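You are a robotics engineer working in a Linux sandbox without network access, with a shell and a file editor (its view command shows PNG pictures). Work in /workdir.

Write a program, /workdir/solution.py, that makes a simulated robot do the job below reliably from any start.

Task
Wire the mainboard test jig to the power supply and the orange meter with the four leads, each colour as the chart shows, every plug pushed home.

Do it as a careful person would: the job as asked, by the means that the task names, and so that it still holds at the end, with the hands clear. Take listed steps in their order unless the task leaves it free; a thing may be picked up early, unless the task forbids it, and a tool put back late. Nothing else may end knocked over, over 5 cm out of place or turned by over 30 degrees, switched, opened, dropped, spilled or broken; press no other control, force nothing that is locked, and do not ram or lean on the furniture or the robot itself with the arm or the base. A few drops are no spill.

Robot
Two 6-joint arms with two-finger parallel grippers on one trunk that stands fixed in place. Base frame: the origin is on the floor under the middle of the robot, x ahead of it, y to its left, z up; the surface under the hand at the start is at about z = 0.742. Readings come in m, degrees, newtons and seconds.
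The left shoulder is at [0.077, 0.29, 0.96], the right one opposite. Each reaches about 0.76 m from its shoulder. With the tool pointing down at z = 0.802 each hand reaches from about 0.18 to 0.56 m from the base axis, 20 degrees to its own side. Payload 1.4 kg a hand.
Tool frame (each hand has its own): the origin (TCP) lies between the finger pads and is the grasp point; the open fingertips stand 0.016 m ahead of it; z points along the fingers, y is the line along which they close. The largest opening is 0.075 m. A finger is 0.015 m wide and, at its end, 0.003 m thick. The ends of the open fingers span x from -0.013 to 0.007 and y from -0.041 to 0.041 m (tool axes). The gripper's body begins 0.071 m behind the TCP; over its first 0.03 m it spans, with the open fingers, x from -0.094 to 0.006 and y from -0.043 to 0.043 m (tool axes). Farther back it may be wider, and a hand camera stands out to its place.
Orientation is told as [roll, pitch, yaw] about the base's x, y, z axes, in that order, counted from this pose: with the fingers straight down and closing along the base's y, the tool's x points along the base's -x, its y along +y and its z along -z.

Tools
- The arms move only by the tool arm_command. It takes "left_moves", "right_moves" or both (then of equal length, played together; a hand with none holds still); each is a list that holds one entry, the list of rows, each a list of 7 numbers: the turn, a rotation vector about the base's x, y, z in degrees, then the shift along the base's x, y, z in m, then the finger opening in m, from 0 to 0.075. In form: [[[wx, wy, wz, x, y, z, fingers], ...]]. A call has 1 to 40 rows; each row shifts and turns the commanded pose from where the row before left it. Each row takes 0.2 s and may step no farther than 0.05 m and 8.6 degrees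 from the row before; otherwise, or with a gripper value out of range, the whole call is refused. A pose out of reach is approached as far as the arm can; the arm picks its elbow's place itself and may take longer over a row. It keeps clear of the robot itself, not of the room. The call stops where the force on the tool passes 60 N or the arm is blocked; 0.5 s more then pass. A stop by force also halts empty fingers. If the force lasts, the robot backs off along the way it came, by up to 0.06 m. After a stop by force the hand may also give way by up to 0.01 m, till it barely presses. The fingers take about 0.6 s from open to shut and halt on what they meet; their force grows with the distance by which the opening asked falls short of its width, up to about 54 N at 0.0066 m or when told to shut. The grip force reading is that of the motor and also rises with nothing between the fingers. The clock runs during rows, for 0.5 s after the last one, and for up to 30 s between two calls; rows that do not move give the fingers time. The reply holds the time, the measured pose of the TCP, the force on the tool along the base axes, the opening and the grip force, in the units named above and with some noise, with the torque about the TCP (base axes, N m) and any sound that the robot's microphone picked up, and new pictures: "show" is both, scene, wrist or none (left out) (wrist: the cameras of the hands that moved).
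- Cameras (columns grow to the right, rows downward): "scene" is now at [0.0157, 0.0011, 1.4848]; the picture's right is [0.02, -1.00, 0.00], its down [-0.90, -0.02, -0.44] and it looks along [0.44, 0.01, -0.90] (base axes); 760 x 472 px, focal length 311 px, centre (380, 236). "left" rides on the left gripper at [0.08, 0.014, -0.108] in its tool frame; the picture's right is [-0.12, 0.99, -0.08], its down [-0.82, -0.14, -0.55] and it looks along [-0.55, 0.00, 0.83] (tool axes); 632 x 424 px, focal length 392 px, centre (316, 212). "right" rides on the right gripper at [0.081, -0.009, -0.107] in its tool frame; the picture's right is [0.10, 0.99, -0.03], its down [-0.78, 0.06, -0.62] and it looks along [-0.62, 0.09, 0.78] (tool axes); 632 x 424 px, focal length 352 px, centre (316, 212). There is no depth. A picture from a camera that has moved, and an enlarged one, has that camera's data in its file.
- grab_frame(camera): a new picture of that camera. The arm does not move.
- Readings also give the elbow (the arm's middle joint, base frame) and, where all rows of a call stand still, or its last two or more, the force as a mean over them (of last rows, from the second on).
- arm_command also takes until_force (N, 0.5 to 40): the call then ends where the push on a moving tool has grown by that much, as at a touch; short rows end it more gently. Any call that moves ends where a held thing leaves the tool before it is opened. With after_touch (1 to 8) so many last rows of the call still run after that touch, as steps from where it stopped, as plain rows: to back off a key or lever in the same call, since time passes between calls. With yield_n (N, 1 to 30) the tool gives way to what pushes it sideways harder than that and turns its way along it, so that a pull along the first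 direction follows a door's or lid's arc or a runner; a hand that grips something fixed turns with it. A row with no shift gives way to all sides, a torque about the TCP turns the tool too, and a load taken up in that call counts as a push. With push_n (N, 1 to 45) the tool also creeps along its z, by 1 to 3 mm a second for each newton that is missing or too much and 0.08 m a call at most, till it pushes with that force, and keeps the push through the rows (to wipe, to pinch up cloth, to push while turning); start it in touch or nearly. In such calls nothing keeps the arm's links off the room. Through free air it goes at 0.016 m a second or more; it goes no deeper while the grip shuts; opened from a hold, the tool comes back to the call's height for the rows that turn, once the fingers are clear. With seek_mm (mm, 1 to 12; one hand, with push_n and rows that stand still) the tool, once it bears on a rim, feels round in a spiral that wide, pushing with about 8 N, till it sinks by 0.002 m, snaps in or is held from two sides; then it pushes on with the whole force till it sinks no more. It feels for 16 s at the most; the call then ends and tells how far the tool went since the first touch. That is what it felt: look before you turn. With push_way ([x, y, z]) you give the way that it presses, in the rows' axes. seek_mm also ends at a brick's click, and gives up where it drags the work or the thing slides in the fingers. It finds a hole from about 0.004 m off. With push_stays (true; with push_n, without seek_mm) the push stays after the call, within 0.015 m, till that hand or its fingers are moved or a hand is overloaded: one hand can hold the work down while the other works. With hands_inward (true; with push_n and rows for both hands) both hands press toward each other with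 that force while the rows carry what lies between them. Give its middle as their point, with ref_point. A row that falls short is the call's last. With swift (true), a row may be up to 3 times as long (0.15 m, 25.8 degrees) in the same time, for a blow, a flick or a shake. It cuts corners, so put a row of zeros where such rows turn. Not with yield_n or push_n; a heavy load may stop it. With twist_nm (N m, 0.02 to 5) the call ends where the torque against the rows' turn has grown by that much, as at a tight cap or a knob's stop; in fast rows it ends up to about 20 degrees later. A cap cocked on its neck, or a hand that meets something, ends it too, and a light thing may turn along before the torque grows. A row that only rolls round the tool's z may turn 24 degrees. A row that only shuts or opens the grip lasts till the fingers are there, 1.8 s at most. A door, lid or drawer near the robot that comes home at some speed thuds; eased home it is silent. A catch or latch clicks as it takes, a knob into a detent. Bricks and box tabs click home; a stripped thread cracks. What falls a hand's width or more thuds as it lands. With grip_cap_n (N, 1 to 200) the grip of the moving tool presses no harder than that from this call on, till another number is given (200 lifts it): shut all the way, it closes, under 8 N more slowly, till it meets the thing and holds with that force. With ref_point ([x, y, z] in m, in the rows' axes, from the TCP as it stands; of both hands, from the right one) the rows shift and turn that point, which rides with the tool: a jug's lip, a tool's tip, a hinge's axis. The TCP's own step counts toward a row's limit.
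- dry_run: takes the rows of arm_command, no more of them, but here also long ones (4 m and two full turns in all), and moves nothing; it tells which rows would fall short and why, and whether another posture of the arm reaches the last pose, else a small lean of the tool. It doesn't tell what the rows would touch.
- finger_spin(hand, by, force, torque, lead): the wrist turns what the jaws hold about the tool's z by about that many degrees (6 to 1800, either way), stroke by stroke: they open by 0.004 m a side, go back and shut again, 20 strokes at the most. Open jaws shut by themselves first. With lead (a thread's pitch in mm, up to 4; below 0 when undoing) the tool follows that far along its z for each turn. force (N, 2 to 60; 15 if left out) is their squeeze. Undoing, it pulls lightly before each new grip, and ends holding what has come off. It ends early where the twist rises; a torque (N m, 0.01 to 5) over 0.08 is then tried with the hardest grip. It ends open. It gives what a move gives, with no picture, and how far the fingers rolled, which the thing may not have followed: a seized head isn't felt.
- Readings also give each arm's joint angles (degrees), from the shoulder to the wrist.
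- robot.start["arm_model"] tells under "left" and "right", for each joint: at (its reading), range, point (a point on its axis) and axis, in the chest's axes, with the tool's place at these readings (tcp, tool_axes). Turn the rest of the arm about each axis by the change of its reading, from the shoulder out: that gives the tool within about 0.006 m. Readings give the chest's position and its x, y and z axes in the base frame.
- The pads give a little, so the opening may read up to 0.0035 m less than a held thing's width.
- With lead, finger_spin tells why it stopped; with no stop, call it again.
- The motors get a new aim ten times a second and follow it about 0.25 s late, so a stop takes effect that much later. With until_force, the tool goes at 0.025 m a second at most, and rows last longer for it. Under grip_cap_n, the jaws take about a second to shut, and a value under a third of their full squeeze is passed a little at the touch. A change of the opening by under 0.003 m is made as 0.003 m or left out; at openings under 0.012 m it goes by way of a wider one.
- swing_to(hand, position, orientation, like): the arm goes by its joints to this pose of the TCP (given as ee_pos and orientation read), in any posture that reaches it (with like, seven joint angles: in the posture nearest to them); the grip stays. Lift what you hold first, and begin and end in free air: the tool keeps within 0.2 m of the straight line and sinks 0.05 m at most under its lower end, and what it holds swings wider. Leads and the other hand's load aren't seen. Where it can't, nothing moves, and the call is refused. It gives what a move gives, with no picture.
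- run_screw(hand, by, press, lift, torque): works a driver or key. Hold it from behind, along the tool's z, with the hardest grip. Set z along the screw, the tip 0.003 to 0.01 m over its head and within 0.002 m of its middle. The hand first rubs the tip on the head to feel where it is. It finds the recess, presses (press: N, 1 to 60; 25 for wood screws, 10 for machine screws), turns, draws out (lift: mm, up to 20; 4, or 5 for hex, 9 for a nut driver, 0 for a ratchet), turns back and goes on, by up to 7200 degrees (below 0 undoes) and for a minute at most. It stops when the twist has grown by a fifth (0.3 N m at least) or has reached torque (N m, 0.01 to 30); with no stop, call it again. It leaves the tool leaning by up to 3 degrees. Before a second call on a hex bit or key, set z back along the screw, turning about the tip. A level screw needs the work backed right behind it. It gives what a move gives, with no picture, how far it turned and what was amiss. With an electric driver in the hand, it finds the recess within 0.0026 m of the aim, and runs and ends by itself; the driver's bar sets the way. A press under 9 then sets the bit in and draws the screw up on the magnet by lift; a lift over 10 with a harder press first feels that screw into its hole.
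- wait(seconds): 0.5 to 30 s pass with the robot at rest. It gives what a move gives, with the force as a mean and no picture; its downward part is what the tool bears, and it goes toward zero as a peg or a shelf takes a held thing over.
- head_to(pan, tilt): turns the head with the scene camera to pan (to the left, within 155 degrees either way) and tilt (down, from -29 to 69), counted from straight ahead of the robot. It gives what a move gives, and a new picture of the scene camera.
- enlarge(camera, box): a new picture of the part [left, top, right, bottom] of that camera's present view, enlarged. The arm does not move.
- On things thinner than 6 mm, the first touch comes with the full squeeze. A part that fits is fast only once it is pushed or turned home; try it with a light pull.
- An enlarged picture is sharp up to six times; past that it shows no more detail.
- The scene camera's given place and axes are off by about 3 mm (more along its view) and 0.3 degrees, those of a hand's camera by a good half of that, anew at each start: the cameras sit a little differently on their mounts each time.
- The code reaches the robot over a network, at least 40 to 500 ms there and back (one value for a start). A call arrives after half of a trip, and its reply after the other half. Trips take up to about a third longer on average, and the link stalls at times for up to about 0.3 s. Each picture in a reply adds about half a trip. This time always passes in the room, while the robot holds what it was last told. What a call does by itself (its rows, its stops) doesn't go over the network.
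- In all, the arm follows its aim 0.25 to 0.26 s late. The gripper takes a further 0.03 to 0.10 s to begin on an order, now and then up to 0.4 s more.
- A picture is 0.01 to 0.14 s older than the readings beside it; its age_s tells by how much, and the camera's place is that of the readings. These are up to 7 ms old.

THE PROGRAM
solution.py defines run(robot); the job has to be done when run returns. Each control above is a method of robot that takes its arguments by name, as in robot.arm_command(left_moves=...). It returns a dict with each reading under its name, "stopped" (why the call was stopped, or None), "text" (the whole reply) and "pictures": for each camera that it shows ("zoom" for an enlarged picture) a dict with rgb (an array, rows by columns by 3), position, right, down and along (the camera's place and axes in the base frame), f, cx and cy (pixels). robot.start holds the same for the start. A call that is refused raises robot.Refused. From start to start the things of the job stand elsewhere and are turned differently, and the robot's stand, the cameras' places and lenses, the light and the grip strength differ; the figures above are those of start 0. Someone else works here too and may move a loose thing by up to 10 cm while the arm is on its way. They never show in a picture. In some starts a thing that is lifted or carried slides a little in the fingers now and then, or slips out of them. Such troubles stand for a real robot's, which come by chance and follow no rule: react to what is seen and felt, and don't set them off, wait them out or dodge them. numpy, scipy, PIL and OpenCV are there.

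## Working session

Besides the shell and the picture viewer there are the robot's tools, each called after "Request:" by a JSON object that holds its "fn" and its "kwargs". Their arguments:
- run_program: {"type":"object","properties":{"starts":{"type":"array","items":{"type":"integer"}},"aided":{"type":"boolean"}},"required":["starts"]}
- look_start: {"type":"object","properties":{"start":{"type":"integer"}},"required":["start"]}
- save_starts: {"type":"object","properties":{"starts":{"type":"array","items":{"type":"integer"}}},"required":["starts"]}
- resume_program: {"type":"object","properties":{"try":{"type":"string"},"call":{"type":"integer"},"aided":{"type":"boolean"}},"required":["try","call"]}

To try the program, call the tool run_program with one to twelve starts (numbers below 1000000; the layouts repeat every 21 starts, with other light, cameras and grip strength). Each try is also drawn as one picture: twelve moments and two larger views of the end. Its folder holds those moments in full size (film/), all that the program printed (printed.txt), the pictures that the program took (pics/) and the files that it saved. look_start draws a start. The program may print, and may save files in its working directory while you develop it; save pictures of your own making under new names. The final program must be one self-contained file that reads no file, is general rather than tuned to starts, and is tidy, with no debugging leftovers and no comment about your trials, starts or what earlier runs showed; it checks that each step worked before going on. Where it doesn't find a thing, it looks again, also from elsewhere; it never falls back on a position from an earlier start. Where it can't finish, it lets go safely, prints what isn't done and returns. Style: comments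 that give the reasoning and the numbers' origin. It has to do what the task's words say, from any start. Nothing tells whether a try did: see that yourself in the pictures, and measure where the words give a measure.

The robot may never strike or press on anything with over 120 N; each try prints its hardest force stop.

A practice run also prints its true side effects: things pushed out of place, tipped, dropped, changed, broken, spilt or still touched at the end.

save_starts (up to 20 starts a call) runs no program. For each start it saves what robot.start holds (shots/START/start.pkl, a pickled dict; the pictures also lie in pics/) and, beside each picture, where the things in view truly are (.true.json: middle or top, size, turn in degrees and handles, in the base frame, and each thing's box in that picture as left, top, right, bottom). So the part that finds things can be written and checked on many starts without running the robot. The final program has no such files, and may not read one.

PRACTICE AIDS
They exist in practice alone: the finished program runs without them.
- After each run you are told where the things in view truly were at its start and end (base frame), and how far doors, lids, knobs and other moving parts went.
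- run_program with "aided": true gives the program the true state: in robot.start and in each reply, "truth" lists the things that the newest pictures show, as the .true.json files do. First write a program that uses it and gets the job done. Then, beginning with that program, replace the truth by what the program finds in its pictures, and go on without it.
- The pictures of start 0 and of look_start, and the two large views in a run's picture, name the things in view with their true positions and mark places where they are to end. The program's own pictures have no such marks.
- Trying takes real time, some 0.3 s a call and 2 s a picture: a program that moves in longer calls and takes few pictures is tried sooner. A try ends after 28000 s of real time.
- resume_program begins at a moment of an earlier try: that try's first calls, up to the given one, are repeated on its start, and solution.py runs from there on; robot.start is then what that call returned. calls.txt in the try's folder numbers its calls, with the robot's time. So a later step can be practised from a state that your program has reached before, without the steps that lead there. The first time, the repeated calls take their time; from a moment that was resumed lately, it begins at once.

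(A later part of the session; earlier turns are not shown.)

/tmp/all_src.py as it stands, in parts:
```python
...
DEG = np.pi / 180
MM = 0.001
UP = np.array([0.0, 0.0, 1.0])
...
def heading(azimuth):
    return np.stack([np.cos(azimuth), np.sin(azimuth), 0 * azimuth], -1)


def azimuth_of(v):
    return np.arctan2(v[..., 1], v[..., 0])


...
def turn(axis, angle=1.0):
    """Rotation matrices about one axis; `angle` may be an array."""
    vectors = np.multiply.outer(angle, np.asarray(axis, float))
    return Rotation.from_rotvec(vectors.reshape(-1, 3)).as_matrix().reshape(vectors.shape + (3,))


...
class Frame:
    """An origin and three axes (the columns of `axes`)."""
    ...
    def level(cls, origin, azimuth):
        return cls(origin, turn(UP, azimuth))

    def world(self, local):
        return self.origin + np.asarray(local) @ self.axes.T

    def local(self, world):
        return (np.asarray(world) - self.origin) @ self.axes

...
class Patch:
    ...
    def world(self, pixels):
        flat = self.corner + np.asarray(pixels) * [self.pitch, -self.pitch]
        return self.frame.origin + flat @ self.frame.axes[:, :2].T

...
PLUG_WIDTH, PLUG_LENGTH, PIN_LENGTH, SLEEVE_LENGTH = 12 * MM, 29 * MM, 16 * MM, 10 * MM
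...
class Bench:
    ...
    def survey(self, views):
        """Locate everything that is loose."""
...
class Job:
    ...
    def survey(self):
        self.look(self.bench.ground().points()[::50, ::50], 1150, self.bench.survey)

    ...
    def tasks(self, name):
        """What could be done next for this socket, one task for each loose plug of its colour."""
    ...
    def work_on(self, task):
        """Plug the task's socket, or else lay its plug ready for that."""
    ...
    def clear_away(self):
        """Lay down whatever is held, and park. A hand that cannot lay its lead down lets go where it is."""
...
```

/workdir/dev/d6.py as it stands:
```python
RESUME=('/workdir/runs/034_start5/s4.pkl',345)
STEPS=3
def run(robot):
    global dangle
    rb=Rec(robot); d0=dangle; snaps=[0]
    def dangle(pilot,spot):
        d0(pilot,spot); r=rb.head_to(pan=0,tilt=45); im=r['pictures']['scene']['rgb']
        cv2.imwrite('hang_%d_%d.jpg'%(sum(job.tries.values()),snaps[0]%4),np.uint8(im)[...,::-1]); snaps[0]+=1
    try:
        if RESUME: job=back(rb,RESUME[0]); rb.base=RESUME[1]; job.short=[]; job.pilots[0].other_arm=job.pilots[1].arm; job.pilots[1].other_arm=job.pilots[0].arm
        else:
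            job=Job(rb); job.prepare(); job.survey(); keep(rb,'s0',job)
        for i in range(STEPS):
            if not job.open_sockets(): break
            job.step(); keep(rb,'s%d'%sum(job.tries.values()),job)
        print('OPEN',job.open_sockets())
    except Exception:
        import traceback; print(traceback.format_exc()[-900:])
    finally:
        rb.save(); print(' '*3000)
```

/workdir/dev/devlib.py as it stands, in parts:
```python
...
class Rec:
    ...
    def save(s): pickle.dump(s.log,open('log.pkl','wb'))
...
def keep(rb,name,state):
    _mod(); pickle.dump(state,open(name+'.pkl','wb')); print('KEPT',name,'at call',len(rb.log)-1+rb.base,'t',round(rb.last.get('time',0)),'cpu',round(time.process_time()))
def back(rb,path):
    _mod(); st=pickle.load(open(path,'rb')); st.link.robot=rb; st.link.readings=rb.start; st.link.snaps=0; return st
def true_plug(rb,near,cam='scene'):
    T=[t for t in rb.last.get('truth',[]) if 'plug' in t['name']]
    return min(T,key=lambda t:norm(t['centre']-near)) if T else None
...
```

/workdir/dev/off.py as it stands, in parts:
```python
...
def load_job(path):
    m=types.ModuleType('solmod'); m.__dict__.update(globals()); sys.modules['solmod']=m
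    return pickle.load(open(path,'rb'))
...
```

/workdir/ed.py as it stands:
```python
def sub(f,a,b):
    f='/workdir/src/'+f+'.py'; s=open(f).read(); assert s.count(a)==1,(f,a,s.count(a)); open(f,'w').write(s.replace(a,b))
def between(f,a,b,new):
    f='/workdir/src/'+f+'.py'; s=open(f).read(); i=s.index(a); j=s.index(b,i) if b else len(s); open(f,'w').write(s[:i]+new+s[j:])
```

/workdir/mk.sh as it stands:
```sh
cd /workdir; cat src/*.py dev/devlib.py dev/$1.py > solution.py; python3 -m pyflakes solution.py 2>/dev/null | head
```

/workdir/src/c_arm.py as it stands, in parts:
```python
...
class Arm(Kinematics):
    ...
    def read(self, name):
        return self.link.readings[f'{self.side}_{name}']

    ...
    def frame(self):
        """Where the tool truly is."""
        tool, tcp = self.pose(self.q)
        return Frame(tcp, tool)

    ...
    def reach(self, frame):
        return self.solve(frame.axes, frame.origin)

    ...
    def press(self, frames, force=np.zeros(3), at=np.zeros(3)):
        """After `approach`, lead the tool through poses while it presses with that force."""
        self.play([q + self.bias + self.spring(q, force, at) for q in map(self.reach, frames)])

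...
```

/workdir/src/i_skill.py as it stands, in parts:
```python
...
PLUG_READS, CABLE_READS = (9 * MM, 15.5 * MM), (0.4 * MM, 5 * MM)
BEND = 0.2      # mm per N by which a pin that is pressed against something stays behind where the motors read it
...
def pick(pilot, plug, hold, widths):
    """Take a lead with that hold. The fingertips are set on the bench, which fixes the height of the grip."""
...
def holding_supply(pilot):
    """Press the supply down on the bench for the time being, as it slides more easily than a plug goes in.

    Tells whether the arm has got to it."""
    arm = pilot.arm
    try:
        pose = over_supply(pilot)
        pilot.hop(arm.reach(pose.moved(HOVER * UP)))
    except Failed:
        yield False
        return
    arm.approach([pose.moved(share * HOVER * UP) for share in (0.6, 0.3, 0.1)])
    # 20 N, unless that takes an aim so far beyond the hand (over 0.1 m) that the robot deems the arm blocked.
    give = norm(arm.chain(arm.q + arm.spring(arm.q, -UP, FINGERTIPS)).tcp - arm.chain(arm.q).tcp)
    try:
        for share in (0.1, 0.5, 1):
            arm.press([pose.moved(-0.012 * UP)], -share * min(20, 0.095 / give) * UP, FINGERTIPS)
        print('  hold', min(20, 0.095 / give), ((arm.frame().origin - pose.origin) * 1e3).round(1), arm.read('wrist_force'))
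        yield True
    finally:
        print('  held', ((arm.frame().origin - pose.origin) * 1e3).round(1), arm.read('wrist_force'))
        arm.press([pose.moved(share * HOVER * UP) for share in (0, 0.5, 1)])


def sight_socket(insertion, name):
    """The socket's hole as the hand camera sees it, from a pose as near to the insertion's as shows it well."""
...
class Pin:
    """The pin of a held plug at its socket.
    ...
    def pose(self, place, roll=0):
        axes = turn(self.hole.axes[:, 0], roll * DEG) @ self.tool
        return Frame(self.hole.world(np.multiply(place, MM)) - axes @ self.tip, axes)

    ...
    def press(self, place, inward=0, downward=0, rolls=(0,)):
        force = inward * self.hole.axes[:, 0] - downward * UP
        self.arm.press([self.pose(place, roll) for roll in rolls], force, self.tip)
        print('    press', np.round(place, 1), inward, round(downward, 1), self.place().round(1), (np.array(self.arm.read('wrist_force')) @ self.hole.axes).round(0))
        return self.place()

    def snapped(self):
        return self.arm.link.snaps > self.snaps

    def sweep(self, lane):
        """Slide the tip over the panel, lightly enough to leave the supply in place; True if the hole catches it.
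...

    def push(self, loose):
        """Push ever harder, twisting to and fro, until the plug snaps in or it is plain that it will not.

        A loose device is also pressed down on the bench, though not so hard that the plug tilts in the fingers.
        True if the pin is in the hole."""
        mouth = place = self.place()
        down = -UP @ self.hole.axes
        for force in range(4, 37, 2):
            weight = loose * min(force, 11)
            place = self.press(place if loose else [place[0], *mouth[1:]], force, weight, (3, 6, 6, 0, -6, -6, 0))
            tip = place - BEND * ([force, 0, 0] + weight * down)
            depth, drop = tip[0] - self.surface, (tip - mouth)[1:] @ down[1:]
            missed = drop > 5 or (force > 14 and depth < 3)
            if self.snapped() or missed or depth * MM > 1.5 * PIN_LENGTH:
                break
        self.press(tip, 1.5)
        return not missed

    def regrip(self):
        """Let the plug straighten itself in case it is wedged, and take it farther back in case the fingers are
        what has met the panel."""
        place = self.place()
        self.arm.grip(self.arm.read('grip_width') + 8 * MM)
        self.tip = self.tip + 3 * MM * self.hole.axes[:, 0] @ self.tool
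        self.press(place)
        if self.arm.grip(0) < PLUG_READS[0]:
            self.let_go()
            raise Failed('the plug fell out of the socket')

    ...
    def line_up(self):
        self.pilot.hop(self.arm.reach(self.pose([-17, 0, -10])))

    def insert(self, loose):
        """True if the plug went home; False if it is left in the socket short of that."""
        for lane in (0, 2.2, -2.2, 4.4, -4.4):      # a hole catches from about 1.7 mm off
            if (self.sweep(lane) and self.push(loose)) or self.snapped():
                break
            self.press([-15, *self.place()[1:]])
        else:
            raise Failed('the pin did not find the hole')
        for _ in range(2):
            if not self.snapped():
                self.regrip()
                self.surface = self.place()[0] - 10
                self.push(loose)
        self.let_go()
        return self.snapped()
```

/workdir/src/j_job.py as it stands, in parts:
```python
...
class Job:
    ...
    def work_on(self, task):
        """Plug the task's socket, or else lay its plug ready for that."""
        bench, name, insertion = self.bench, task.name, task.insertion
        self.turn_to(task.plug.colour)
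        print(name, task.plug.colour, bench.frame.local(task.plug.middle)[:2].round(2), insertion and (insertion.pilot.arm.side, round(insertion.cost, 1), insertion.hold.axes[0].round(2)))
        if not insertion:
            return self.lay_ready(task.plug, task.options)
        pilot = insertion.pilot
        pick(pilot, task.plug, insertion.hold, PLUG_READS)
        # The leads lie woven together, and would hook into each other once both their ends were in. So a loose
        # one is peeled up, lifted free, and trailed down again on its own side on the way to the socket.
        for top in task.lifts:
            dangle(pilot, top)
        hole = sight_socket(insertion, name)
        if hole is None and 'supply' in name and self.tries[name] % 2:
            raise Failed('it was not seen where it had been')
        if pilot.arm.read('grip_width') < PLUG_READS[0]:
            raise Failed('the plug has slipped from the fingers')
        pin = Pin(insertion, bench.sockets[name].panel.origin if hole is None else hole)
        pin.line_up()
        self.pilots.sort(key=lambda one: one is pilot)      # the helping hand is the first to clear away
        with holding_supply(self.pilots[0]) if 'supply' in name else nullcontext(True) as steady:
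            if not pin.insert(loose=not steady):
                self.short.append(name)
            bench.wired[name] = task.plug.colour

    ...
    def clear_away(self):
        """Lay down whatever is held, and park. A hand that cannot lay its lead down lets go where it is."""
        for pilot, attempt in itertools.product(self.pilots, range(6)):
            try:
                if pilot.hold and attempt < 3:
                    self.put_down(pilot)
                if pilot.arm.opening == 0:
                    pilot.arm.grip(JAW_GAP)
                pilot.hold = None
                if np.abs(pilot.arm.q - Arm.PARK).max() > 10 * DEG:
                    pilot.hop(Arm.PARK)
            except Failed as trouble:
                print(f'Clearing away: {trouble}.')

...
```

```bash
cd /workdir; python3 ins.py runs/038_start5; grep "press" runs/038_start5/printed.txt | awk '$0 !~ /\] (0|2.5) 0 \[/' | cut -c1-110
```

```text
== runs/038_start5
supply + red [-0.32 -0.19] None
  stage left 0.82 0 [-0.3165 -0.187  -0.3604 -0.1498] 106 76
   g10.3 <s5@383> supply + red [-0.36 -0.14] ('left', 0.8, ([-0.64,  0.  ,  0.77]))
   g10.3 r0.88[-0.3 -5.1 -1.3]  steady [ 0.035 -0.007  0.   ] [ 47.  73.  31.  -5. -11.  20.]
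  hold 12.783035024737055 [ -1.9   0.9 -18.7] [-4.9, -5.6, 17.1]
      |t -4 -1 1 3 5 8 9 9 9 |s(-0) 9.2 9.0 9.0 8.8 9.5 10.9 11.5 |p(-0.4,-1.6) 14 17 20 23 28 32 39 |uF11/16 34 |t 34 |p(-2.1,-3.6) 35 36 38 39 43 |uF12/12 41
  held [  4.3  -1.6 -18.1] [0.9, 0.1, 14.6]
Clearing away: no free way was found for the right arm.
Clearing away: no free way was found for the right arm.
Clearing away: no free way was found for the right arm.
Clearing away: no free way was found for the right arm.
Clearing away: no free way was found for the right arm.
 <s6@460> supply - black [-0.25 -0.14] ('left', 0.9, ([-0.64,  0.  ,  0.77]))
   g10.3 r0.59[ 4.2 -3.1 19.1] r0.42[-0.4 -2.8 -1.7] r0.41[ 0.6 -18.9  3.5] r0.38[-0.8 10.4 1.9] r0.88[ 0.6 -3.6 -1.8]  steady [ 0.007 -0.023 -0.   ] [53. 77. 22. -3.  6. 24.]
      |t -2 -0 2 2 3 3 |s(0) 3.6 3.2 3.2 3.2 4.0 5.5 |p(-0.6,-2.2) 6 6 7 9 12 16 20 25 32 |uF3/20 28 |t 27
supply -: the plug fell out of the socket.
 <s7@522> OPEN ['supply -']
    press [11.5 -0.4 -1.6] 4 0 [13.7 -1.7 -3.3] [-6. -4. -0.]
    press [13.7 -0.4 -1.6] 6 0 [17.4 -0.4 -4.1] [ 2. -2.  9.]
    press [17.4 -0.4 -1.6] 8 0 [20.1 -2.1 -4.2] [-10.  -4.  -1.]
    press [20.1 -0.4 -1.6] 10 0 [23.1 -2.  -4.3] [-16.  -3.  -5.]
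    press [23.1 -0.4 -1.6] 12 0 [27.8 -1.3 -5.3] [-9. -2.  5.]
    press [27.8 -0.4 -1.6] 14 0 [32.3 -1.1 -5.2] [-19.  -3.  -3.]
    press [32.3 -0.4 -1.6] 16 0 [38.6 -0.9 -6.3] [-11.  -2.   6.]
    press [35.4 -0.9 -6.3] 1.5 0 [34.5 -2.4 -3.5] [ 2. -0.  7.]
    press [34.3 -2.1 -3.6] 4 0 [35.1 -2.3 -4.6] [-8. -2. -3.]
    press [35.1 -2.1 -3.6] 6 0 [36.4 -2.6 -5. ] [-8. -2. -2.]
    press [36.4 -2.1 -3.6] 8 0 [37.5 -2.8 -5.3] [-13.  -2.  -3.]
    press [37.5 -2.1 -3.6] 10 0 [38.7 -2.8 -5.5] [-18.  -3.  -5.]
    press [38.7 -2.1 -3.6] 12 0 [43.4 -2.4 -6.6] [-12.  -2.  -0.]
    press [41.  -2.4 -6.6] 1.5 0 [41.1 -2.4 -4.7] [-0. -0.  6.]
    press [ 5.5 -0.6 -2.2] 4 4 [ 5.7 -0.1 -1.4] [-4. -1. -2.]
    press [ 5.7 -0.1 -1.4] 6 6 [ 6.  -0.7 -1.2] [-5. -0. -3.]
    press [ 6.  -0.7 -1.2] 8 8 [ 7.1 -1.8 -0.9] [-9. -1. -8.]
    press [ 7.1 -1.8 -0.9] 10 10 [ 9.2 -2.2 -1.3] [-8.  0. -6.]
    press [ 9.2 -2.2 -1.3] 12 11 [12.2 -2.9 -1.6] [-8. -0. -5.]
    press [12.2 -2.9 -1.6] 14 11 [15.9 -3.7 -2.7] [-4.  1. -1.]
    press [15.9 -3.7 -2.7] 16 11 [19.6 -4.3 -3.3] [-4. -1.  2.]
    press [19.6 -4.3 -3.3] 18 11 [25.3 -7.3 -4.6] [-5. -1.  5.]
    press [25.3 -7.3 -4.6] 20 11 [ 31.8 -13.7  -6.2] [-3. -1.  6.]
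    press [ 27.8 -13.4  -8.3] 1.5 0 [ 27.5 -13.8  -7. ] [2. 0. 1.]
```

```bash
cd /workdir && cat > /tmp/l.py <<'E'
exec(open('/workdir/dev/off.py').read())
for k in (5,6,7):
    b=load_job('/workdir/runs/038_start5/s%d.pkl'%k).bench; print(b.supply.origin,azimuth_of(b.supply.axes[:,1])/DEG,b.sockets['supply +'].panel.origin,b.sockets['supply -'].panel.origin)
E
python3 /tmp/l.py
cat > dev/d7.py <<'E'
RESUME=('/workdir/runs/034_start5/s4.pkl',345)
def run(robot):
    rb=Rec(robot)
    try:
        job=back(rb,RESUME[0]); rb.base=RESUME[1]; job.short=[]; job.pilots[0].other_arm=job.pilots[1].arm; job.pilots[1].other_arm=job.pilots[0].arm
        name='supply -'; b=job.bench
        T=min([t for t in job.tasks(name) if t.insertion and t.insertion.pilot.arm.side=='left'],key=lambda t:t.cost); I=T.insertion; pilot=I.pilot; arm=pilot.arm
        pick(pilot,T.plug,I.hold,PLUG_READS); pin=Pin(I,sight_socket(I,name)); pin.line_up()
        S0=[]
        def truth(tag):
            r=rb.grab_frame(camera='left'); t=true_plug(rb,arm.frame().origin); s=[x for x in r['truth'] if 'supply' in x['name']][0]
            F=Frame.level(s['centre'],s['yaw']*DEG)
            if not S0: S0.append(F)
            print('TRUE',tag,'plug',(F.local(t['centre'])*1e3).round(1),'yaw',t['yaw']-s['yaw'],'tilt',t.get('tilt'),'slide',(S0[0].local(s['centre'])*1e3).round(1),s['yaw'],'snap',pin.snapped())
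        truth('start')
        for lane in (0,2.2,-2.2):
            if pin.sweep(lane): break
            pin.press([-15,*pin.place()[1:]])
        truth('mouth'); job.pin=pin; keep(rb,'m',job)
        place=pin.place()
        for F in (3,3,4,4,5,5,6,6,7,7,8,8,9,10,11,12):
            place=pin.press(place,F,3,(8,16,20,8,-8,-16,-20,-8,8,16,20,8,-8,-16,-20,-8,0)); truth(F)
            if pin.snapped() or place[0]>45: break
    except Exception:
        import traceback; print(traceback.format_exc()[-900:])
    finally:
        rb.save(); print(' '*3000)
E
bash mk.sh d7
```

```text
[0.4818 0.3018 0.7411] 16.179925239980847 [0.4912 0.2697 0.7725] [0.4725 0.3339 0.7725]
[0.498  0.3057 0.7411] 16.643737501651295 [0.5076 0.2737 0.7725] [0.4885 0.3377 0.7725]
[0.5127 0.3242 0.7411] 8.237023286080584 [0.5175 0.2911 0.7725] [0.5079 0.3573 0.7725]
```

Request:
{"fn": "resume_program", "kwargs": {"try": "034_start5", "call": 345, "aided": true}}

```text
start 5: the program ran to its end; ended at 664 s after 0 calls; force stops 0; side effects: none; picture: runs/039_start5/film.png
truly, at the start (base frame, m): red patch lead middle [0.395, 0.059, 0.75]; red banana plug middle [0.406, 0.292, 0.751], turned 3.0 degrees; red banana plug middle [0.399, -0.17, 0.755], turned 15.0 degrees; yellow patch lead middle [0.399, -0.018, 0.75]; yellow banana plug middle [0.393, 0.209, 0.751], turned 15.0 degrees; yellow banana plug middle [0.404, -0.249, 0.751], turned 2.0 degrees; black patch lead middle [0.387, 0.134, 0.749]; black banana plug middle [0.34, 0.364, 0.751], turned 10.0 degrees; black banana plug middle [0.435, -0.096, 0.751], turned 13.0 degrees; blue patch lead middle [0.4, -0.094, 0.749]; blue banana plug middle [0.372, 0.137, 0.751], turned -1.0 degrees; blue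 banana plug middle [0.441, -0.324, 0.751], turned 2.0 degrees; small power supply middle [0.536, 0.316, 0.806], turned -73.0 degrees; orange meter middle [0.537, -0.218, 0.763], turned -92.0 degrees
truly, at the end (base frame, m): red patch lead middle [0.388, 0.237, 0.799]; red banana plug middle [0.507, 0.171, 0.78], turned 42.0 degrees; red banana plug middle [0.327, 0.402, 0.753], turned -163.0 degrees; yellow patch lead middle [0.385, -0.063, 0.776]; yellow banana plug middle [0.352, -0.254, 0.751], turned -166.0 degrees; yellow banana plug middle [0.5, -0.024, 0.78], turned -63.0 degrees; black patch lead middle [0.422, 0.141, 0.771]; black banana plug middle [0.505, 0.115, 0.781], turned 72.0 degrees; black banana plug middle [0.366, 0.331, 0.751], turned -179.0 degrees; blue patch lead middle [0.398, -0.059, 0.774]; blue banana plug middle [0.292, -0.241, 0.751], turned 81.0 degrees; blue banana plug middle [0.502, 0.032, 0.78], turned -123.0 degrees
```

```bash
cd /workdir; grep -v task runs/039_start5/printed.txt | cut -c1-130
```

```text
Traceback (most recent call last):
  File "solution.py", line 1636, in run
ValueError: min() iterable argument is empty

                                                                                                                                  
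```

```bash
cd /workdir && sed -i "s/name='supply -'; b=job.bench/job.step(); name='supply +'; b=job.bench/" dev/d7.py; bash mk.sh d7
```

```text
(no output)
```

Request:
{"fn": "resume_program", "kwargs": {"try": "034_start5", "call": 345, "aided": true}}

```text
start 5: the program ran to its end; ended at 838 s after 95 calls; force stops 0; side effects: rig red lead b is still touched; picture: runs/040_start5/film.png
truly, at the start (base frame, m): red patch lead middle [0.395, 0.059, 0.75]; red banana plug middle [0.406, 0.292, 0.751], turned 3.0 degrees; red banana plug middle [0.399, -0.17, 0.755], turned 15.0 degrees; yellow patch lead middle [0.399, -0.018, 0.75]; yellow banana plug middle [0.393, 0.209, 0.751], turned 15.0 degrees; yellow banana plug middle [0.404, -0.249, 0.751], turned 2.0 degrees; black patch lead middle [0.387, 0.134, 0.749]; black banana plug middle [0.34, 0.364, 0.751], turned 10.0 degrees; black banana plug middle [0.435, -0.096, 0.751], turned 13.0 degrees; blue patch lead middle [0.4, -0.094, 0.749]; blue banana plug middle [0.372, 0.137, 0.751], turned -1.0 degrees; blue banana plug middle [0.441, -0.324, 0.751], turned 2.0 degrees; small power supply middle [0.536, 0.316, 0.806], turned -73.0 degrees; orange meter middle [0.537, -0.218, 0.763], turned -92.0 degrees
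truly, at the end (base frame, m): red patch lead middle [0.397, 0.205, 0.798]; red banana plug middle [0.507, 0.171, 0.78], turned 43.0 degrees; red banana plug middle [0.479, 0.264, 0.777], turned 105.0 degrees; yellow patch lead middle [0.385, -0.063, 0.776]; yellow banana plug middle [0.352, -0.254, 0.751], turned -166.0 degrees; yellow banana plug middle [0.5, -0.024, 0.78], turned -63.0 degrees; black patch lead middle [0.423, 0.141, 0.77]; black banana plug middle [0.505, 0.115, 0.781], turned 72.0 degrees; black banana plug middle [0.377, 0.331, 0.751], turned 176.0 degrees; blue patch lead middle [0.398, -0.059, 0.774]; blue banana plug middle [0.292, -0.241, 0.751], turned 81.0 degrees; blue banana plug middle [0.502, 0.032, 0.78], turned -123.0 degrees; small power supply middle [0.536, 0.316, 0.806], turned -73.0 degrees
```

```bash
cd /workdir; grep -v task runs/040_start5/printed.txt | cut -c1-130
```

```text
supply + red [-0.32 -0.19] None
  stage left 0.82 0 [-0.3165 -0.187  -0.3604 -0.1498] 106 76
  touch -4 [ 0. -0. -0.] [-0.8, 2.0, 21.1]
  grip 0.0103 [-0.6 -0.3  0.6] [-1.0, 2.1, 10.5]
  touch 2 [ 0.6 -0.2  3.1] [0.2, 0.1, 1.6]
  touch -4 [-0.6  1.3 -1.9] [-3.6, -2.7, 9.6]
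  grip 0.01 [ 0.8  1.6 -1.4] [0.9, -3.7, 5.9]
  ring red 0.9 [ 1.2 -3.9 -2. ] [-0.3 -4.  -1.5]
TRUE start plug [  32.8 -108.3  -21. ] yaw 175.0 tilt 89 slide [0. 0. 0.] -73.0 snap False
    press [ -4   0 -10] 0 0 [ -4.2   0.5 -10.3] [-2.  1.  0.]
    press [ -2   0 -10] 0 0 [ -1.8   0.3 -10.7] [-3. -0. -1.]
    press [  0   0 -10] 0 0 [ -0.3   0.6 -10.9] [-3. -0. -2.]
    press [  2   0 -10] 0 0 [  2.4  -0.  -11.5] [-2. -1. -1.]
    press [  4   0 -10] 0 0 [  3.9  -0.1 -10.7] [-2.  0. -1.]
    press [  6   0 -10] 0 0 [  5.8  -0.1 -10.6] [-2. -1. -1.]
    press [  8   0 -10] 0 0 [  8.    0.1 -10.5] [-2. -1. -2.]
    press [ 10   0 -10] 0 0 [ 8.4 -0.1 -8.2] [-4.  0. -1.]
    press [ 12   0 -10] 0 0 [ 8.7 -0.7 -7.7] [-5.  0. -2.]
    press [  8.7   0.  -10. ] 2.5 0 [ 8.7  0.1 -9.1] [ 1. -0.  3.]
    press [ 8.7 -0.1 -8. ] 2.5 0 [ 8.4  0.1 -8.5] [-5.  0. -4.]
    press [ 8.7 -0.1 -6. ] 2.5 0 [ 8.8 -0.6 -6.2] [-6. -1. -5.]
    press [ 8.7  0.2 -4. ] 2.5 0 [ 9.  -0.1 -3.9] [-1. -0.  1.]
    press [ 8.7  0.2 -2. ] 2.5 0 [ 9.8 -0.5 -2.6] [-3. -1. -2.]
    press [8.7 0.5 0. ] 2.5 0 [11.1 -0.2 -2. ] [-3.  0. -2.]
    press [8.7 0.6 2. ] 2.5 0 [11.7 -0.6 -1.5] [-8. -2. -8.]
TRUE mouth plug [ 34.  -80.4 -29. ] yaw 176.0 tilt 89 slide [0. 0. 0.] -73.0 snap False
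KEPT m at call 424 t 0 cpu 8
    press [11.7 -0.6 -1.5] 3 3 [12.6 -1.  -2. ] [-3. -1. -2.]
TRUE 3 plug [ 33.3 -79.2 -29. ] yaw 176.0 tilt 89 slide [0. 0. 0.] -73.0 snap False
    press [12.6 -1.  -2. ] 3 3 [13.  -1.9 -1.5] [-4. -0. -6.]
TRUE 3 plug [ 33.3 -79.2 -29. ] yaw 175.0 tilt 89 slide [0. 0. 0.] -73.0 snap False
    press [13.  -1.9 -1.5] 4 3 [16.1 -1.7 -2.8] [2. 1. 4.]
TRUE 4 plug [ 33.2 -76.  -29. ] yaw 178.0 tilt 90 slide [0. 0. 0.] -73.0 snap False
    press [16.1 -1.7 -2.8] 4 3 [17.2 -1.8 -2.4] [-4. -2. -2.]
TRUE 4 plug [ 33.5 -75.1 -29. ] yaw 176.0 tilt 89 slide [0. 0. 0.] -73.0 snap False
    press [17.2 -1.8 -2.4] 5 3 [18.2 -1.9 -2.5] [-4.  0. -3.]
TRUE 5 plug [ 33.5 -75.1 -28. ] yaw 176.0 tilt 89 slide [0. 0. 0.] -73.0 snap False
    press [18.2 -1.9 -2.5] 5 3 [19.1 -2.3 -2.3] [-11.  -2.  -6.]
TRUE 5 plug [ 33.8 -74.1 -29. ] yaw 177.0 tilt 89 slide [0. 0. 0.] -73.0 snap False
    press [19.1 -2.3 -2.3] 6 3 [19.7 -2.3 -2.3] [-9. -2. -5.]
TRUE 6 plug [ 33.1 -72.9 -29. ] yaw 176.0 tilt 89 slide [0. 0. 0.] -73.0 snap False
  [439] heard snap stopped None
    press [19.7 -2.3 -2.3] 6 3 [23.  -2.  -3.3] [ 1. -0.  6.]
TRUE 6 plug [ 33.1 -69.7 -29. ] yaw 178.0 tilt 90 slide [0. 0. 0.] -73.0 snap True
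                                                                                                                                  
```

```bash
cd /workdir && cat > /tmp/e.py <<'E'
import sys; sys.path.insert(0,'/workdir')
from ed import *
between('i_skill','    def push(self, loose):','    def regrip','''    def twists(self, span):
        """Rolls (degrees) that turn the plug to and fro twice, through that span or as much of it as there is room for."""
        rolls = np.arange(-span, span + 1, 2)
        q = np.array([self.arm.reach(self.pose([12, 0, 0], roll)) for roll in rolls])
        room, middle = self.pilot.room(q, PLUG_WIDTH), len(rolls) // 2
        blocked = (room < min(room[middle] - 2 * MM, 0)) & (np.abs(rolls) > 4)
        free = sorted(rolls[~blocked & (blocked.cumsum() == blocked.cumsum()[middle])], key=abs)[:middle + 1]
        ends = [0, *2 * [max(free), min(free)], 0]
        return np.concatenate([np.linspace(a, b, 2 + abs(b - a) // 7)[1:] for a, b in zip(ends, ends[1:])])

    def push(self, span):
        """Work the plug in until it snaps or it is plain that it will not. True if the pin is in the hole.

        While it is twisted, a pin goes in under a force that is too small to move the supply, about 4 N.
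        So the force is only raised while a stroke gains less than 2 mm. A level pin also bears down a little."""
        mouth = place = tip = self.place()
        down = -UP @ self.hole.axes
        force, weight, rolls = 3 + 3 * down[0], 3 * (down[0] < 0.5), self.twists(span)
        for _ in range(30):
            place = self.press(place if weight else [place[0], *mouth[1:]], force, weight, rolls)
            before, tip = tip, place - BEND * ([force, 0, 0] + weight * down)
            depth, drop = tip[0] - self.surface, (tip - mouth)[1:] @ down[1:]
            missed = drop > 5 or (force > 14 and depth < 3)
            if self.snapped() or missed or force > 32 or depth * MM > 2 * PIN_LENGTH:
                break
            force *= np.interp(tip[0] - before[0], [0, 2, 4], [1.25, 1, 0.9])
        self.press(tip, 1.5)
        return not missed

''')
sub('i_skill','''    def insert(self, loose):
        """True if the plug went home; False if it is left in the socket short of that."""''','''    def insert(self, twist):
        """True if the plug went home; False if it is left in the socket short of that."""''')
sub('i_skill','self.push(loose)) or','self.push(twist)) or')
sub('i_skill','                self.push(loose)','                self.push(40)')
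sub('i_skill','''    """Press the supply down on the bench for the time being, as it slides more easily than a plug goes in.

    Tells whether the arm has got to it."""''','''    """Press the supply, which slides easily, down on the bench for the time being, if this arm can get to it."""''')
sub('i_skill','        yield False\n','        yield\n')
sub('i_skill','        yield True\n','        yield\n')
sub('i_skill',"np.round(place, 1), inward,","np.round(place, 1), round(inward, 1),")
sub('j_job','''nullcontext(True) as steady:
            if not pin.insert(loose=not steady):''','''nullcontext():
            if not pin.insert(twist=40 if 'supply' in name else 12):''')
sub('j_job','for pilot, attempt in itertools.product(self.pilots, range(6)):','for attempt, pilot in itertools.product(range(6), self.pilots):')
E
python3 /tmp/e.py; sed -i "s#^STEPS=.*#STEPS=6#" dev/d6.py; bash mk.sh d6
```

```text
(no output)
```

Request:
{"fn": "resume_program", "kwargs": {"try": "034_start5", "call": 345}}

```text
start 5: the program ran to its end; ended at 1569 s after 353 calls; force stops 0; side effects: none; picture: runs/041_start5/film.png
truly, at the start (base frame, m): red patch lead middle [0.395, 0.059, 0.75]; red banana plug middle [0.406, 0.292, 0.751], turned 3.0 degrees; red banana plug middle [0.399, -0.17, 0.755], turned 15.0 degrees; yellow patch lead middle [0.399, -0.018, 0.75]; yellow banana plug middle [0.393, 0.209, 0.751], turned 15.0 degrees; yellow banana plug middle [0.404, -0.249, 0.751], turned 2.0 degrees; black patch lead middle [0.387, 0.134, 0.749]; black banana plug middle [0.34, 0.364, 0.751], turned 10.0 degrees; black banana plug middle [0.435, -0.096, 0.751], turned 13.0 degrees; blue patch lead middle [0.4, -0.094, 0.749]; blue banana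 plug middle [0.372, 0.137, 0.751], turned -1.0 degrees; blue banana plug middle [0.441, -0.324, 0.751], turned 2.0 degrees; small power supply middle [0.536, 0.316, 0.806], turned -73.0 degrees; orange meter middle [0.537, -0.218, 0.763], turned -92.0 degrees
truly, at the end (base frame, m): red patch lead middle [0.425, 0.231, 0.792]; red banana plug middle [0.507, 0.171, 0.78], turned 46.0 degrees; red banana plug middle [0.541, 0.289, 0.777], turned 101.0 degrees; yellow patch lead middle [0.477, -0.093, 0.791]; yellow banana plug middle [0.484, -0.241, 0.785], turned 105.0 degrees; yellow banana plug middle [0.501, -0.024, 0.78], turned -63.0 degrees; black patch lead middle [0.454, 0.197, 0.77]; black banana plug middle [0.505, 0.115, 0.781], turned 71.0 degrees; black banana plug middle [0.525, 0.353, 0.777], turned 101.0 degrees; blue patch lead middle [0.504, -0.107, 0.807]; blue banana plug middle [0.485, -0.216, 0.784], turned 2.0 degrees; blue banana plug middle [0.502, 0.032, 0.78], turned -123.0 degrees
```

```bash
cd /workdir; python3 ins.py runs/041_start5; grep "press" runs/041_start5/printed.txt | awk '$0 !~ /\] (0|2.5) 0 \[/' | cut -c1-110
```

```text
== runs/041_start5
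supply + red [-0.32 -0.19] None
  stage left 0.82 0 [-0.3165 -0.187  -0.3604 -0.1498] 106 76
   g10.5 <s5@383> supply + red [-0.36 -0.14] ('left', 0.8, ([-0.64,  0.  ,  0.77]))
   g10.5 r0.9[-0.3 -4.6 -1.6]  steady [ 0.035 -0.007  0.   ] [ 47.  73.  31.  -5. -11.  20.]
  hold 12.81187668985811 [ -2.    0.4 -18.9] [-2.4, -2.9, 16.8]
      |t -4 -2 1 3 5 6 8 8 8 |s(1) 7.8 7.9 7.9 8.4 8.2 9.3 10.3 |p(-0.5,-1.2) 11 12 12 13 16 17 18 19 20 21 22 24 26 28 30 34 |uF-1/14 30
  held [  0.4   0.3 -18.1] [0.9, 2.6, 13.1]
Clearing away: no free way was found for the right arm.
 <s6@459> supply - black [-0.25 -0.14] ('left', 0.9, ([-0.64,  0.  ,  0.77]))
   g10.3 r0.62[-0.2 -1.7 -1.1]  steady [ 0.03 -0.01  0.  ] [49. 75. 24. -1. -3. 21.]
  hold 12.361918699175048 [  0.5   0.3 -18.4] [-1.6, -2.1, 15.9]
      |t -4 -1 -0 2 4 4 4 |s(2) 4.4 4.3 4.5 4.1 4.3 5.0 6.2 7.5 |p(-0.4,-0.6) 7 7 7 7 8 11 12 14 16 18 20 22 24 26 28 30 32 34 36 38 39 |uF4/11 37 |t 37 |p(7.1,-2.5) 36 36 37 37 37 38 39 41 42 43 45 47 49 52 54 56 59 61 63 |uF8/17 58 |t 56 |p(6.9,-4.4) 55 55 55 56 
  held [ 12.2  -6.9 -18.2] [4.5, 1.0, 13.1]
 <s7@586> meter V yellow [ 0.33 -0.15] ('right', 0.3, ([0.87, 0.  , 0.48]))
   g10.3 r0.86[-0. -0.7 -0.8]      |t -4 -2 1 2 2 2 |s(-0) 1.8 2.2 2.7 2.5 2.8 3.9 5.4 |p(0.3,-1.0) 8 11 13 14 14 16 19 |uF7/9 16
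 <s8@641> meter COM blue [ 0.32 -0.2 ] ('right', 0.9, ([0.87, 0.  , 0.48]))
   g10.3 r0.67[-3.6 19.1 1.7] r0.63[-0.1 -0.8 -0.4]      |t -4 -2 0 2 3 4 4 |s(-0) 3.9 4.2 4.4 4.6 5.1 6.1 7.3 |p(0.0,-1.5) 10 13 15 16 16 17 19 23 |uF13/10 19
 <s9@698> OPEN []
    press [10.3 -0.5 -1.2] 3.0 3 [11.3 -1.9 -1.6] [-4. -1. -3.]
    press [11.3 -1.9 -1.6] 3.6 3 [12.  -2.5 -1.9] [-3. -1. -2.]
    press [12.  -2.5 -1.9] 4.3 3 [12.3 -2.4 -2.2] [-4. -1. -2.]
    press [12.3 -2.4 -2.2] 5.2 3 [13.2 -2.4 -2.5] [-5. -2. -1.]
    press [13.2 -2.4 -2.5] 6.1 3 [15.9 -2.1 -2.9] [ 1. -1.  5.]
    press [15.9 -2.1 -2.9] 5.9 3 [17.  -2.4 -2.8] [-3. -1.  1.]
    press [17.  -2.4 -2.8] 6.6 3 [17.8 -2.7 -2.9] [-7. -2. -2.]
    press [17.8 -2.7 -2.9] 7.7 3 [18.7 -2.6 -3.1] [-10.  -2.  -3.]
    press [18.7 -2.6 -3.1] 8.9 3 [19.6 -2.7 -2.9] [-12.  -3.  -4.]
    press [19.6 -2.7 -2.9] 10.4 3 [21.  -2.5 -4. ] [-11.  -2.  -1.]
    press [21.  -2.5 -4. ] 11.6 3 [22.1 -2.6 -4.1] [-7. -2.  1.]
    press [22.1 -2.6 -4.1] 13.3 3 [24.1 -2.5 -4.5] [-8. -1.  5.]
    press [24.1 -2.5 -4.5] 13.7 3 [26.2 -2.5 -4.7] [-10.  -2.   2.]
    press [26.2 -2.5 -4.7] 13.8 3 [27.9 -2.7 -4.8] [-7. -1.  4.]
    press [27.9 -2.7 -4.8] 14.4 3 [29.9 -2.7 -5.1] [-8. -1.  4.]
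    press [29.9 -2.7 -5.1] 14.6 3 [33.8 -4.2 -6.2] [ 1. -0. 13.]
    press [30.9 -4.1 -6.7] 1.5 0 [29.7 -5.1 -3.9] [8. 0. 8.]
    press [ 7.5 -0.4 -0.6] 3.0 3 [ 7.4  1.  -0.5] [-5. -2. -3.]
    press [ 7.4  1.  -0.5] 3.8 3 [ 6.9  1.9 -1.1] [-3. -3. -2.]
    press [ 6.9  1.9 -1.1] 4.7 3 [ 7.1  2.4 -1.3] [-3. -3. -2.]
    press [ 7.1  2.4 -1.3] 5.9 3 [ 7.4  2.4 -1.7] [-3. -3.  0.]
    press [ 7.4  2.4 -1.7] 7.3 3 [ 7.9  2.2 -1.8] [-4. -2. -0.]
    press [ 7.9  2.2 -1.8] 8.8 3 [11.   2.1 -2.9] [-1. -3.  3.]
    press [11.   2.1 -2.9] 8.5 3 [12.5  2.2 -2.5] [-1. -1.  3.]
    press [12.5  2.2 -2.5] 9.0 3 [14.1  1.9 -2.4] [-7. -2. -1.]
    press [14.1  1.9 -2.4] 9.5 3 [15.9  2.1 -2.7] [-9. -4. -1.]
    press [15.9  2.1 -2.7] 9.9 3 [17.5  2.1 -2.7] [-6. -4.  1.]
    press [17.5  2.1 -2.7] 10.5 3 [20.   1.8 -2.9] [-4. -2.  5.]
    press [20.   1.8 -2.9] 10.3 3 [22.2  2.  -2.9] [-5. -3.  2.]
    press [22.2  2.  -2.9] 10.2 3 [24.   2.2 -2.9] [-3. -3.  6.]
    press [24.   2.2 -2.9] 10.5 3 [25.9  2.4 -2.8] [-6. -1.  0.]
    press [25.9  2.4 -2.8] 10.7 3 [27.8  3.1 -3.1] [-3. -3.  2.]
    press [27.8  3.1 -3.1] 10.7 3 [29.5  3.9 -3.5] [-8. -3.  1.]
    press [29.5  3.9 -3.5] 11.2 3 [31.7  4.6 -3.8] [-7. -3.  2.]
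    press [31.7  4.6 -3.8] 11.2 3 [33.7  5.1 -4.2] [-3. -3.  4.]
    press [33.7  5.1 -4.2] 11.2 3 [35.6  5.5 -4.2] [-6. -3.  4.]
    press [35.6  5.5 -4.2] 11.4 3 [37.6  6.4 -4.1] [-7. -2.  4.]
    press [37.6  6.4 -4.1] 11.4 3 [39.4  7.  -4.7] [-4. -4.  5.]
    press [37.1  6.9 -5.3] 1.5 0 [37.   7.1 -3.5] [8. 1. 6.]
    press [36.5  7.1 -2.5] 3.0 3 [36.1  7.9 -2.4] [ 2. -3.  0.]
    press [36.1  7.9 -2.4] 3.8 3 [36.3  7.9 -2.5] [-1. -3.  2.]
    press [36.3  7.9 -2.5] 4.7 3 [36.6  8.1 -2.7] [ 0. -3.  1.]
    press [36.6  8.1 -2.7] 5.8 3 [37.   8.1 -3. ] [-0. -1.  3.]
    press [37.   8.1 -3. ] 7.1 3 [37.3  8.4 -3.4] [ 0. -3.  3.]
    press [37.3  8.4 -3.4] 8.8 3 [38.1  8.2 -3.6] [-1. -2.  4.]
    press [38.1  8.2 -3.6] 10.5 3 [38.8  8.1 -3.9] [-6. -3.  1.]
    press [38.8  8.1 -3.9] 12.7 3 [40.7  8.4 -4.6] [-2. -4.  4.]
    press [40.7  8.4 -4.6] 13.5 3 [41.8  8.6 -5.1] [-5. -3.  6.]
    press [41.8  8.6 -5.1] 15.4 3 [43.2  8.3 -5.8] [-5. -4.  8.]
    press [43.2  8.3 -5.8] 17.3 3 [45.2  7.9 -6.8] [-4. -1. 11.]
    press [45.2  7.9 -6.8] 18.1 3 [46.7  7.6 -6.8] [-6. -3.  8.]
    press [46.7  7.6 -6.8] 19.4 3 [49.4  7.4 -7.6] [-4. -2. 12.]
    press [49.4  7.4 -7.6] 19.0 3 [51.5  7.4 -7.6] [-2. -2. 13.]
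    press [51.5  7.4 -7.6] 18.8 3 [54.4  7.4 -7.7] [-5. -4. 10.]
    press [54.4  7.4 -7.7] 18.0 3 [56.3  7.3 -7.2] [-11.  -4.   6.]
    press [56.3  7.3 -7.2] 17.9 3 [58.8  7.4 -7.5] [-3. -3. 13.]
    press [58.8  7.4 -7.5] 17.4 3 [60.7  7.3 -7.4] [-0. -3. 12.]
    press [60.7  7.3 -7.4] 17.4 3 [62.9  7.3 -7.2] [-8. -4.  8.]
    press [59.4  7.2 -7.8] 1.5 0 [58.2  7.6 -5.4] [ 8.  1. 10.]
    press [55.9  6.9 -4.4] 3.0 3 [55.1  7.6 -3.9] [ 4. -2.  0.]
    press [55.1  7.6 -3.9] 3.8 3 [55.2  7.8 -4.2] [ 0. -3. -1.]
    press [55.2  7.8 -4.2] 4.7 3 [55.4  7.7 -4.6] [ 1. -3.  0.]
    press [55.4  7.7 -4.6] 5.9 3 [56.   7.9 -4.6] [ 1. -3.  1.]
    press [56.   7.9 -4.6] 7.1 3 [56.   7.9 -4.8] [-3. -3.  0.]
    press [56.   7.9 -4.8] 8.9 3 [56.8  7.8 -5.5] [-4. -2.  2.]
    press [56.8  7.8 -5.5] 10.6 3 [57.5  8.3 -5.8] [-4. -4.  0.]
    press [57.5  8.3 -5.8] 12.8 3 [58.3  8.2 -6.8] [-3. -3.  3.]
    press [58.3  8.2 -6.8] 15.4 3 [60.4  8.  -7.8] [-6. -3.  5.]
    press [60.4  8.  -7.8] 16.2 3 [62.1  7.8 -8.2] [-4. -3.  7.]
    press [62.1  7.8 -8.2] 17.1 3 [64.2  7.4 -8.6] [-4. -3.  8.]
    press [64.2  7.4 -8.6] 17.3 3 [66.3  7.6 -8.8] [-6. -4.  9.]
    press [66.3  7.6 -8.8] 17.3 3 [67.6  7.2 -8.4] [-8. -5.  8.]
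    press [67.6  7.2 -8.4] 18.9 3 [70.3  7.7 -9.6] [-5. -4. 11.]
    press [70.3  7.7 -9.6] 18.5 3 [73.2  7.8 -9.8] [-5. -2. 12.]
    press [73.2  7.8 -9.8] 17.6 3 [74.5  6.7 -9.3] [-5. -3. 12.]
    press [74.5  6.7 -9.3] 18.6 3 [75.8  5.4 -8.8] [-9. -3. 11.]
    press [75.8  5.4 -8.8] 20.8 3 [78.1  4.  -8.5] [-11.  -4.  11.]
    press [78.1  4.  -8.5] 21.3 3 [79.1  2.9 -8.2] [-12.  -5.  11.]
    press [79.1  2.9 -8.2] 24.0 3 [81.1  1.1 -8.6] [-14.  -7.  12.]
    press [81.1  1.1 -8.6] 25.6 3 [83.4 -1.  -8.5] [-16.  -6.  11.]
    press [78.2 -1.1 -9.1] 1.5 0 [75.8 -0.3 -4.9] [ 6. -1.  9.]
    press [ 5.4  0.3 -1. ] 6.0 0 [ 7.8  1.  -2.1] [-6. -1. -1.]
    press [ 7.8  0.3 -1. ] 6.6 0 [10.8  0.4 -2.9] [-3. -0.  5.]
    press [10.8  0.3 -1. ] 6.3 0 [13.   1.5 -2.5] [-7.  0. -1.]
    press [13.   0.3 -1. ] 6.2 0 [14.   1.5 -2.2] [-12.  -0.  -7.]
    press [14.   0.3 -1. ] 7.0 0 [14.5  1.6 -2.3] [-13.  -0.  -8.]
    press [14.5  0.3 -1. ] 8.4 0 [15.9  1.6 -2.8] [-14.  -0.  -9.]
    press [15.9  0.3 -1. ] 9.4 0 [19.   1.4 -3.8] [-7. -1.  1.]
    press [17.1  1.4 -3.8] 1.5 0 [15.7  1.3 -1.6] [ 1. -0.  1.]
    press [ 7.3  0.  -1.5] 6.0 0 [ 9.5  1.5 -3. ] [-4. -0. -0.]
    press [ 9.5  0.  -1.5] 6.7 0 [12.8  1.6 -3.6] [1. 0. 6.]
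    press [12.8  0.  -1.5] 6.3 0 [14.8  0.9 -3.4] [-6.  0. -0.]
    press [14.8  0.  -1.5] 6.3 0 [15.8  0.  -2.8] [-13.  -1.  -9.]
    press [15.8  0.  -1.5] 7.0 0 [16.5 -0.2 -2.9] [-15.  -2. -10.]
    press [16.5  0.  -1.5] 8.3 0 [17.3  0.2 -3.4] [-13.   0.  -5.]
    press [17.3  0.  -1.5] 9.9 0 [19.2  0.1 -4.7] [-17.  -1.  -8.]
    press [19.2  0.  -1.5] 10.4 0 [22.8  0.8 -5. ] [-13.  -1.  -2.]
    press [20.7  0.8 -5. ] 1.5 0 [18.6  1.4 -2.1] [-1. -1.  0.]
```

```bash
cd /workdir && cat > dev/d7.py <<'E'
RESUME=('/workdir/runs/034_start5/s4.pkl',345)
def run(robot):
    rb=Rec(robot)
    try:
        job=back(rb,RESUME[0]); rb.base=RESUME[1]; job.short=[]; job.pilots[0].other_arm=job.pilots[1].arm; job.pilots[1].other_arm=job.pilots[0].arm
        name='supply -'; b=job.bench; S0=[]
        def truth(tag):
            r=rb.grab_frame(camera='left'); t=true_plug(rb,pin.arm.frame().origin); s=[x for x in r['truth'] if 'supply' in x['name']][0]
            F=Frame.level(s['centre'],s['yaw']*DEG)
            if not S0: S0.append(F)
            ax=pin.arm.frame().axes@(pin.hole.axes[:,0]@pin.tool)
            print('TRUE',tag,'plug',(F.local(t['centre'])*1e3).round(1),'yaw',t['yaw']-s['yaw'],'tilt',t.get('tilt'),'slide',(S0[0].local(s['centre'])*1e3).round(1),s['yaw'],'hand az %.1f el %.1f'%(azimuth_of(ax)/DEG,ax[2]/DEG),'snap',pin.snapped())
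        if not hasattr(job,'pin'):
            for k in range(3):
                T=min([t for t in job.tasks(name) if not t.insertion or t.insertion.pilot.arm.side=='left'],key=lambda t:t.cost); I=T.insertion
                if I: break
                job.work_on(T._replace(options=[o for o in T.options if o.pilot.arm.side=='left'])); job.clear_away(); job.survey()
            pilot=I.pilot
            pick(pilot,T.plug,I.hold,PLUG_READS); pin=Pin(I,sight_socket(I,name)); pin.line_up()
            truth('start')
            for lane in (0,2.2,-2.2):
                if pin.sweep(lane): break
                pin.press([-15,*pin.place()[1:]])
            job.pin=pin; keep(rb,'m',job)
        pin=job.pin; pin.snaps=0; truth('mouth')
        def pose(place,rv):
            axes=turn(pin.hole.axes@rv*DEG)@pin.tool; back=5*MM*pin.hole.axes[:,0]
            return Frame(pin.hole.world(np.multiply(place,MM))-back-axes@(pin.tip-back@pin.tool),axes)
        place=pin.place()
        for k,F in enumerate((3,3,3,4,4,4,5,5,5,6,6,6,7,8)):
            t=np.arange(1,13)/12*2*np.pi; d=heading(k*np.pi/2)[:2]
            rv=np.c_[8*np.sin(2*t),np.outer(5*np.sin(t),d[::-1])]
            pin.arm.press([pose(place,r) for r in rv],F*pin.hole.axes[:,0]-2*UP,pin.tip); place=pin.place()
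            print('  ',F,place.round(1),(np.array(pin.arm.read('wrist_force'))@pin.hole.axes).round(0),end=' '); truth('yp'[k%2])
            if pin.snapped() or place[0]>45: break
    except Exception:
        import traceback; print(traceback.format_exc()[-900:])
    finally:
        rb.save(); print(' '*3000)
E
bash mk.sh d7
```

```text
(no output)
```

Request:
{"fn": "resume_program", "kwargs": {"try": "034_start5", "call": 345, "aided": true}}

```text
start 5: the program ran to its end; ended at 826 s after 104 calls; force stops 0; side effects: rig black lead b is still touched; picture: runs/042_start5/film.png
truly, at the start (base frame, m): red patch lead middle [0.395, 0.059, 0.75]; red banana plug middle [0.406, 0.292, 0.751], turned 3.0 degrees; red banana plug middle [0.399, -0.17, 0.755], turned 15.0 degrees; yellow patch lead middle [0.399, -0.018, 0.75]; yellow banana plug middle [0.393, 0.209, 0.751], turned 15.0 degrees; yellow banana plug middle [0.404, -0.249, 0.751], turned 2.0 degrees; black patch lead middle [0.387, 0.134, 0.749]; black banana plug middle [0.34, 0.364, 0.751], turned 10.0 degrees; black banana plug middle [0.435, -0.096, 0.751], turned 13.0 degrees; blue patch lead middle [0.4, -0.094, 0.749]; blue banana plug middle [0.372, 0.137, 0.751], turned -1.0 degrees; blue banana plug middle [0.441, -0.324, 0.751], turned 2.0 degrees; small power supply middle [0.536, 0.316, 0.806], turned -73.0 degrees; orange meter middle [0.537, -0.218, 0.763], turned -92.0 degrees
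truly, at the end (base frame, m): red patch lead middle [0.371, 0.215, 0.793]; red banana plug middle [0.507, 0.171, 0.78], turned 42.0 degrees; red banana plug middle [0.337, 0.373, 0.751], turned 77.0 degrees; yellow patch lead middle [0.385, -0.063, 0.776]; yellow banana plug middle [0.352, -0.254, 0.751], turned -166.0 degrees; yellow banana plug middle [0.5, -0.024, 0.78], turned -63.0 degrees; black patch lead middle [0.44, 0.169, 0.778]; black banana plug middle [0.505, 0.115, 0.781], turned 71.0 degrees; black banana plug middle [0.454, 0.331, 0.777], turned -65.0 degrees; blue patch lead middle [0.398, -0.059, 0.774]; blue banana plug middle [0.292, -0.241, 0.751], turned 81.0 degrees; blue banana plug middle [0.502, 0.032, 0.78], turned -123.0 degrees; small power supply middle [0.535, 0.319, 0.806], turned -75.0 degrees
```

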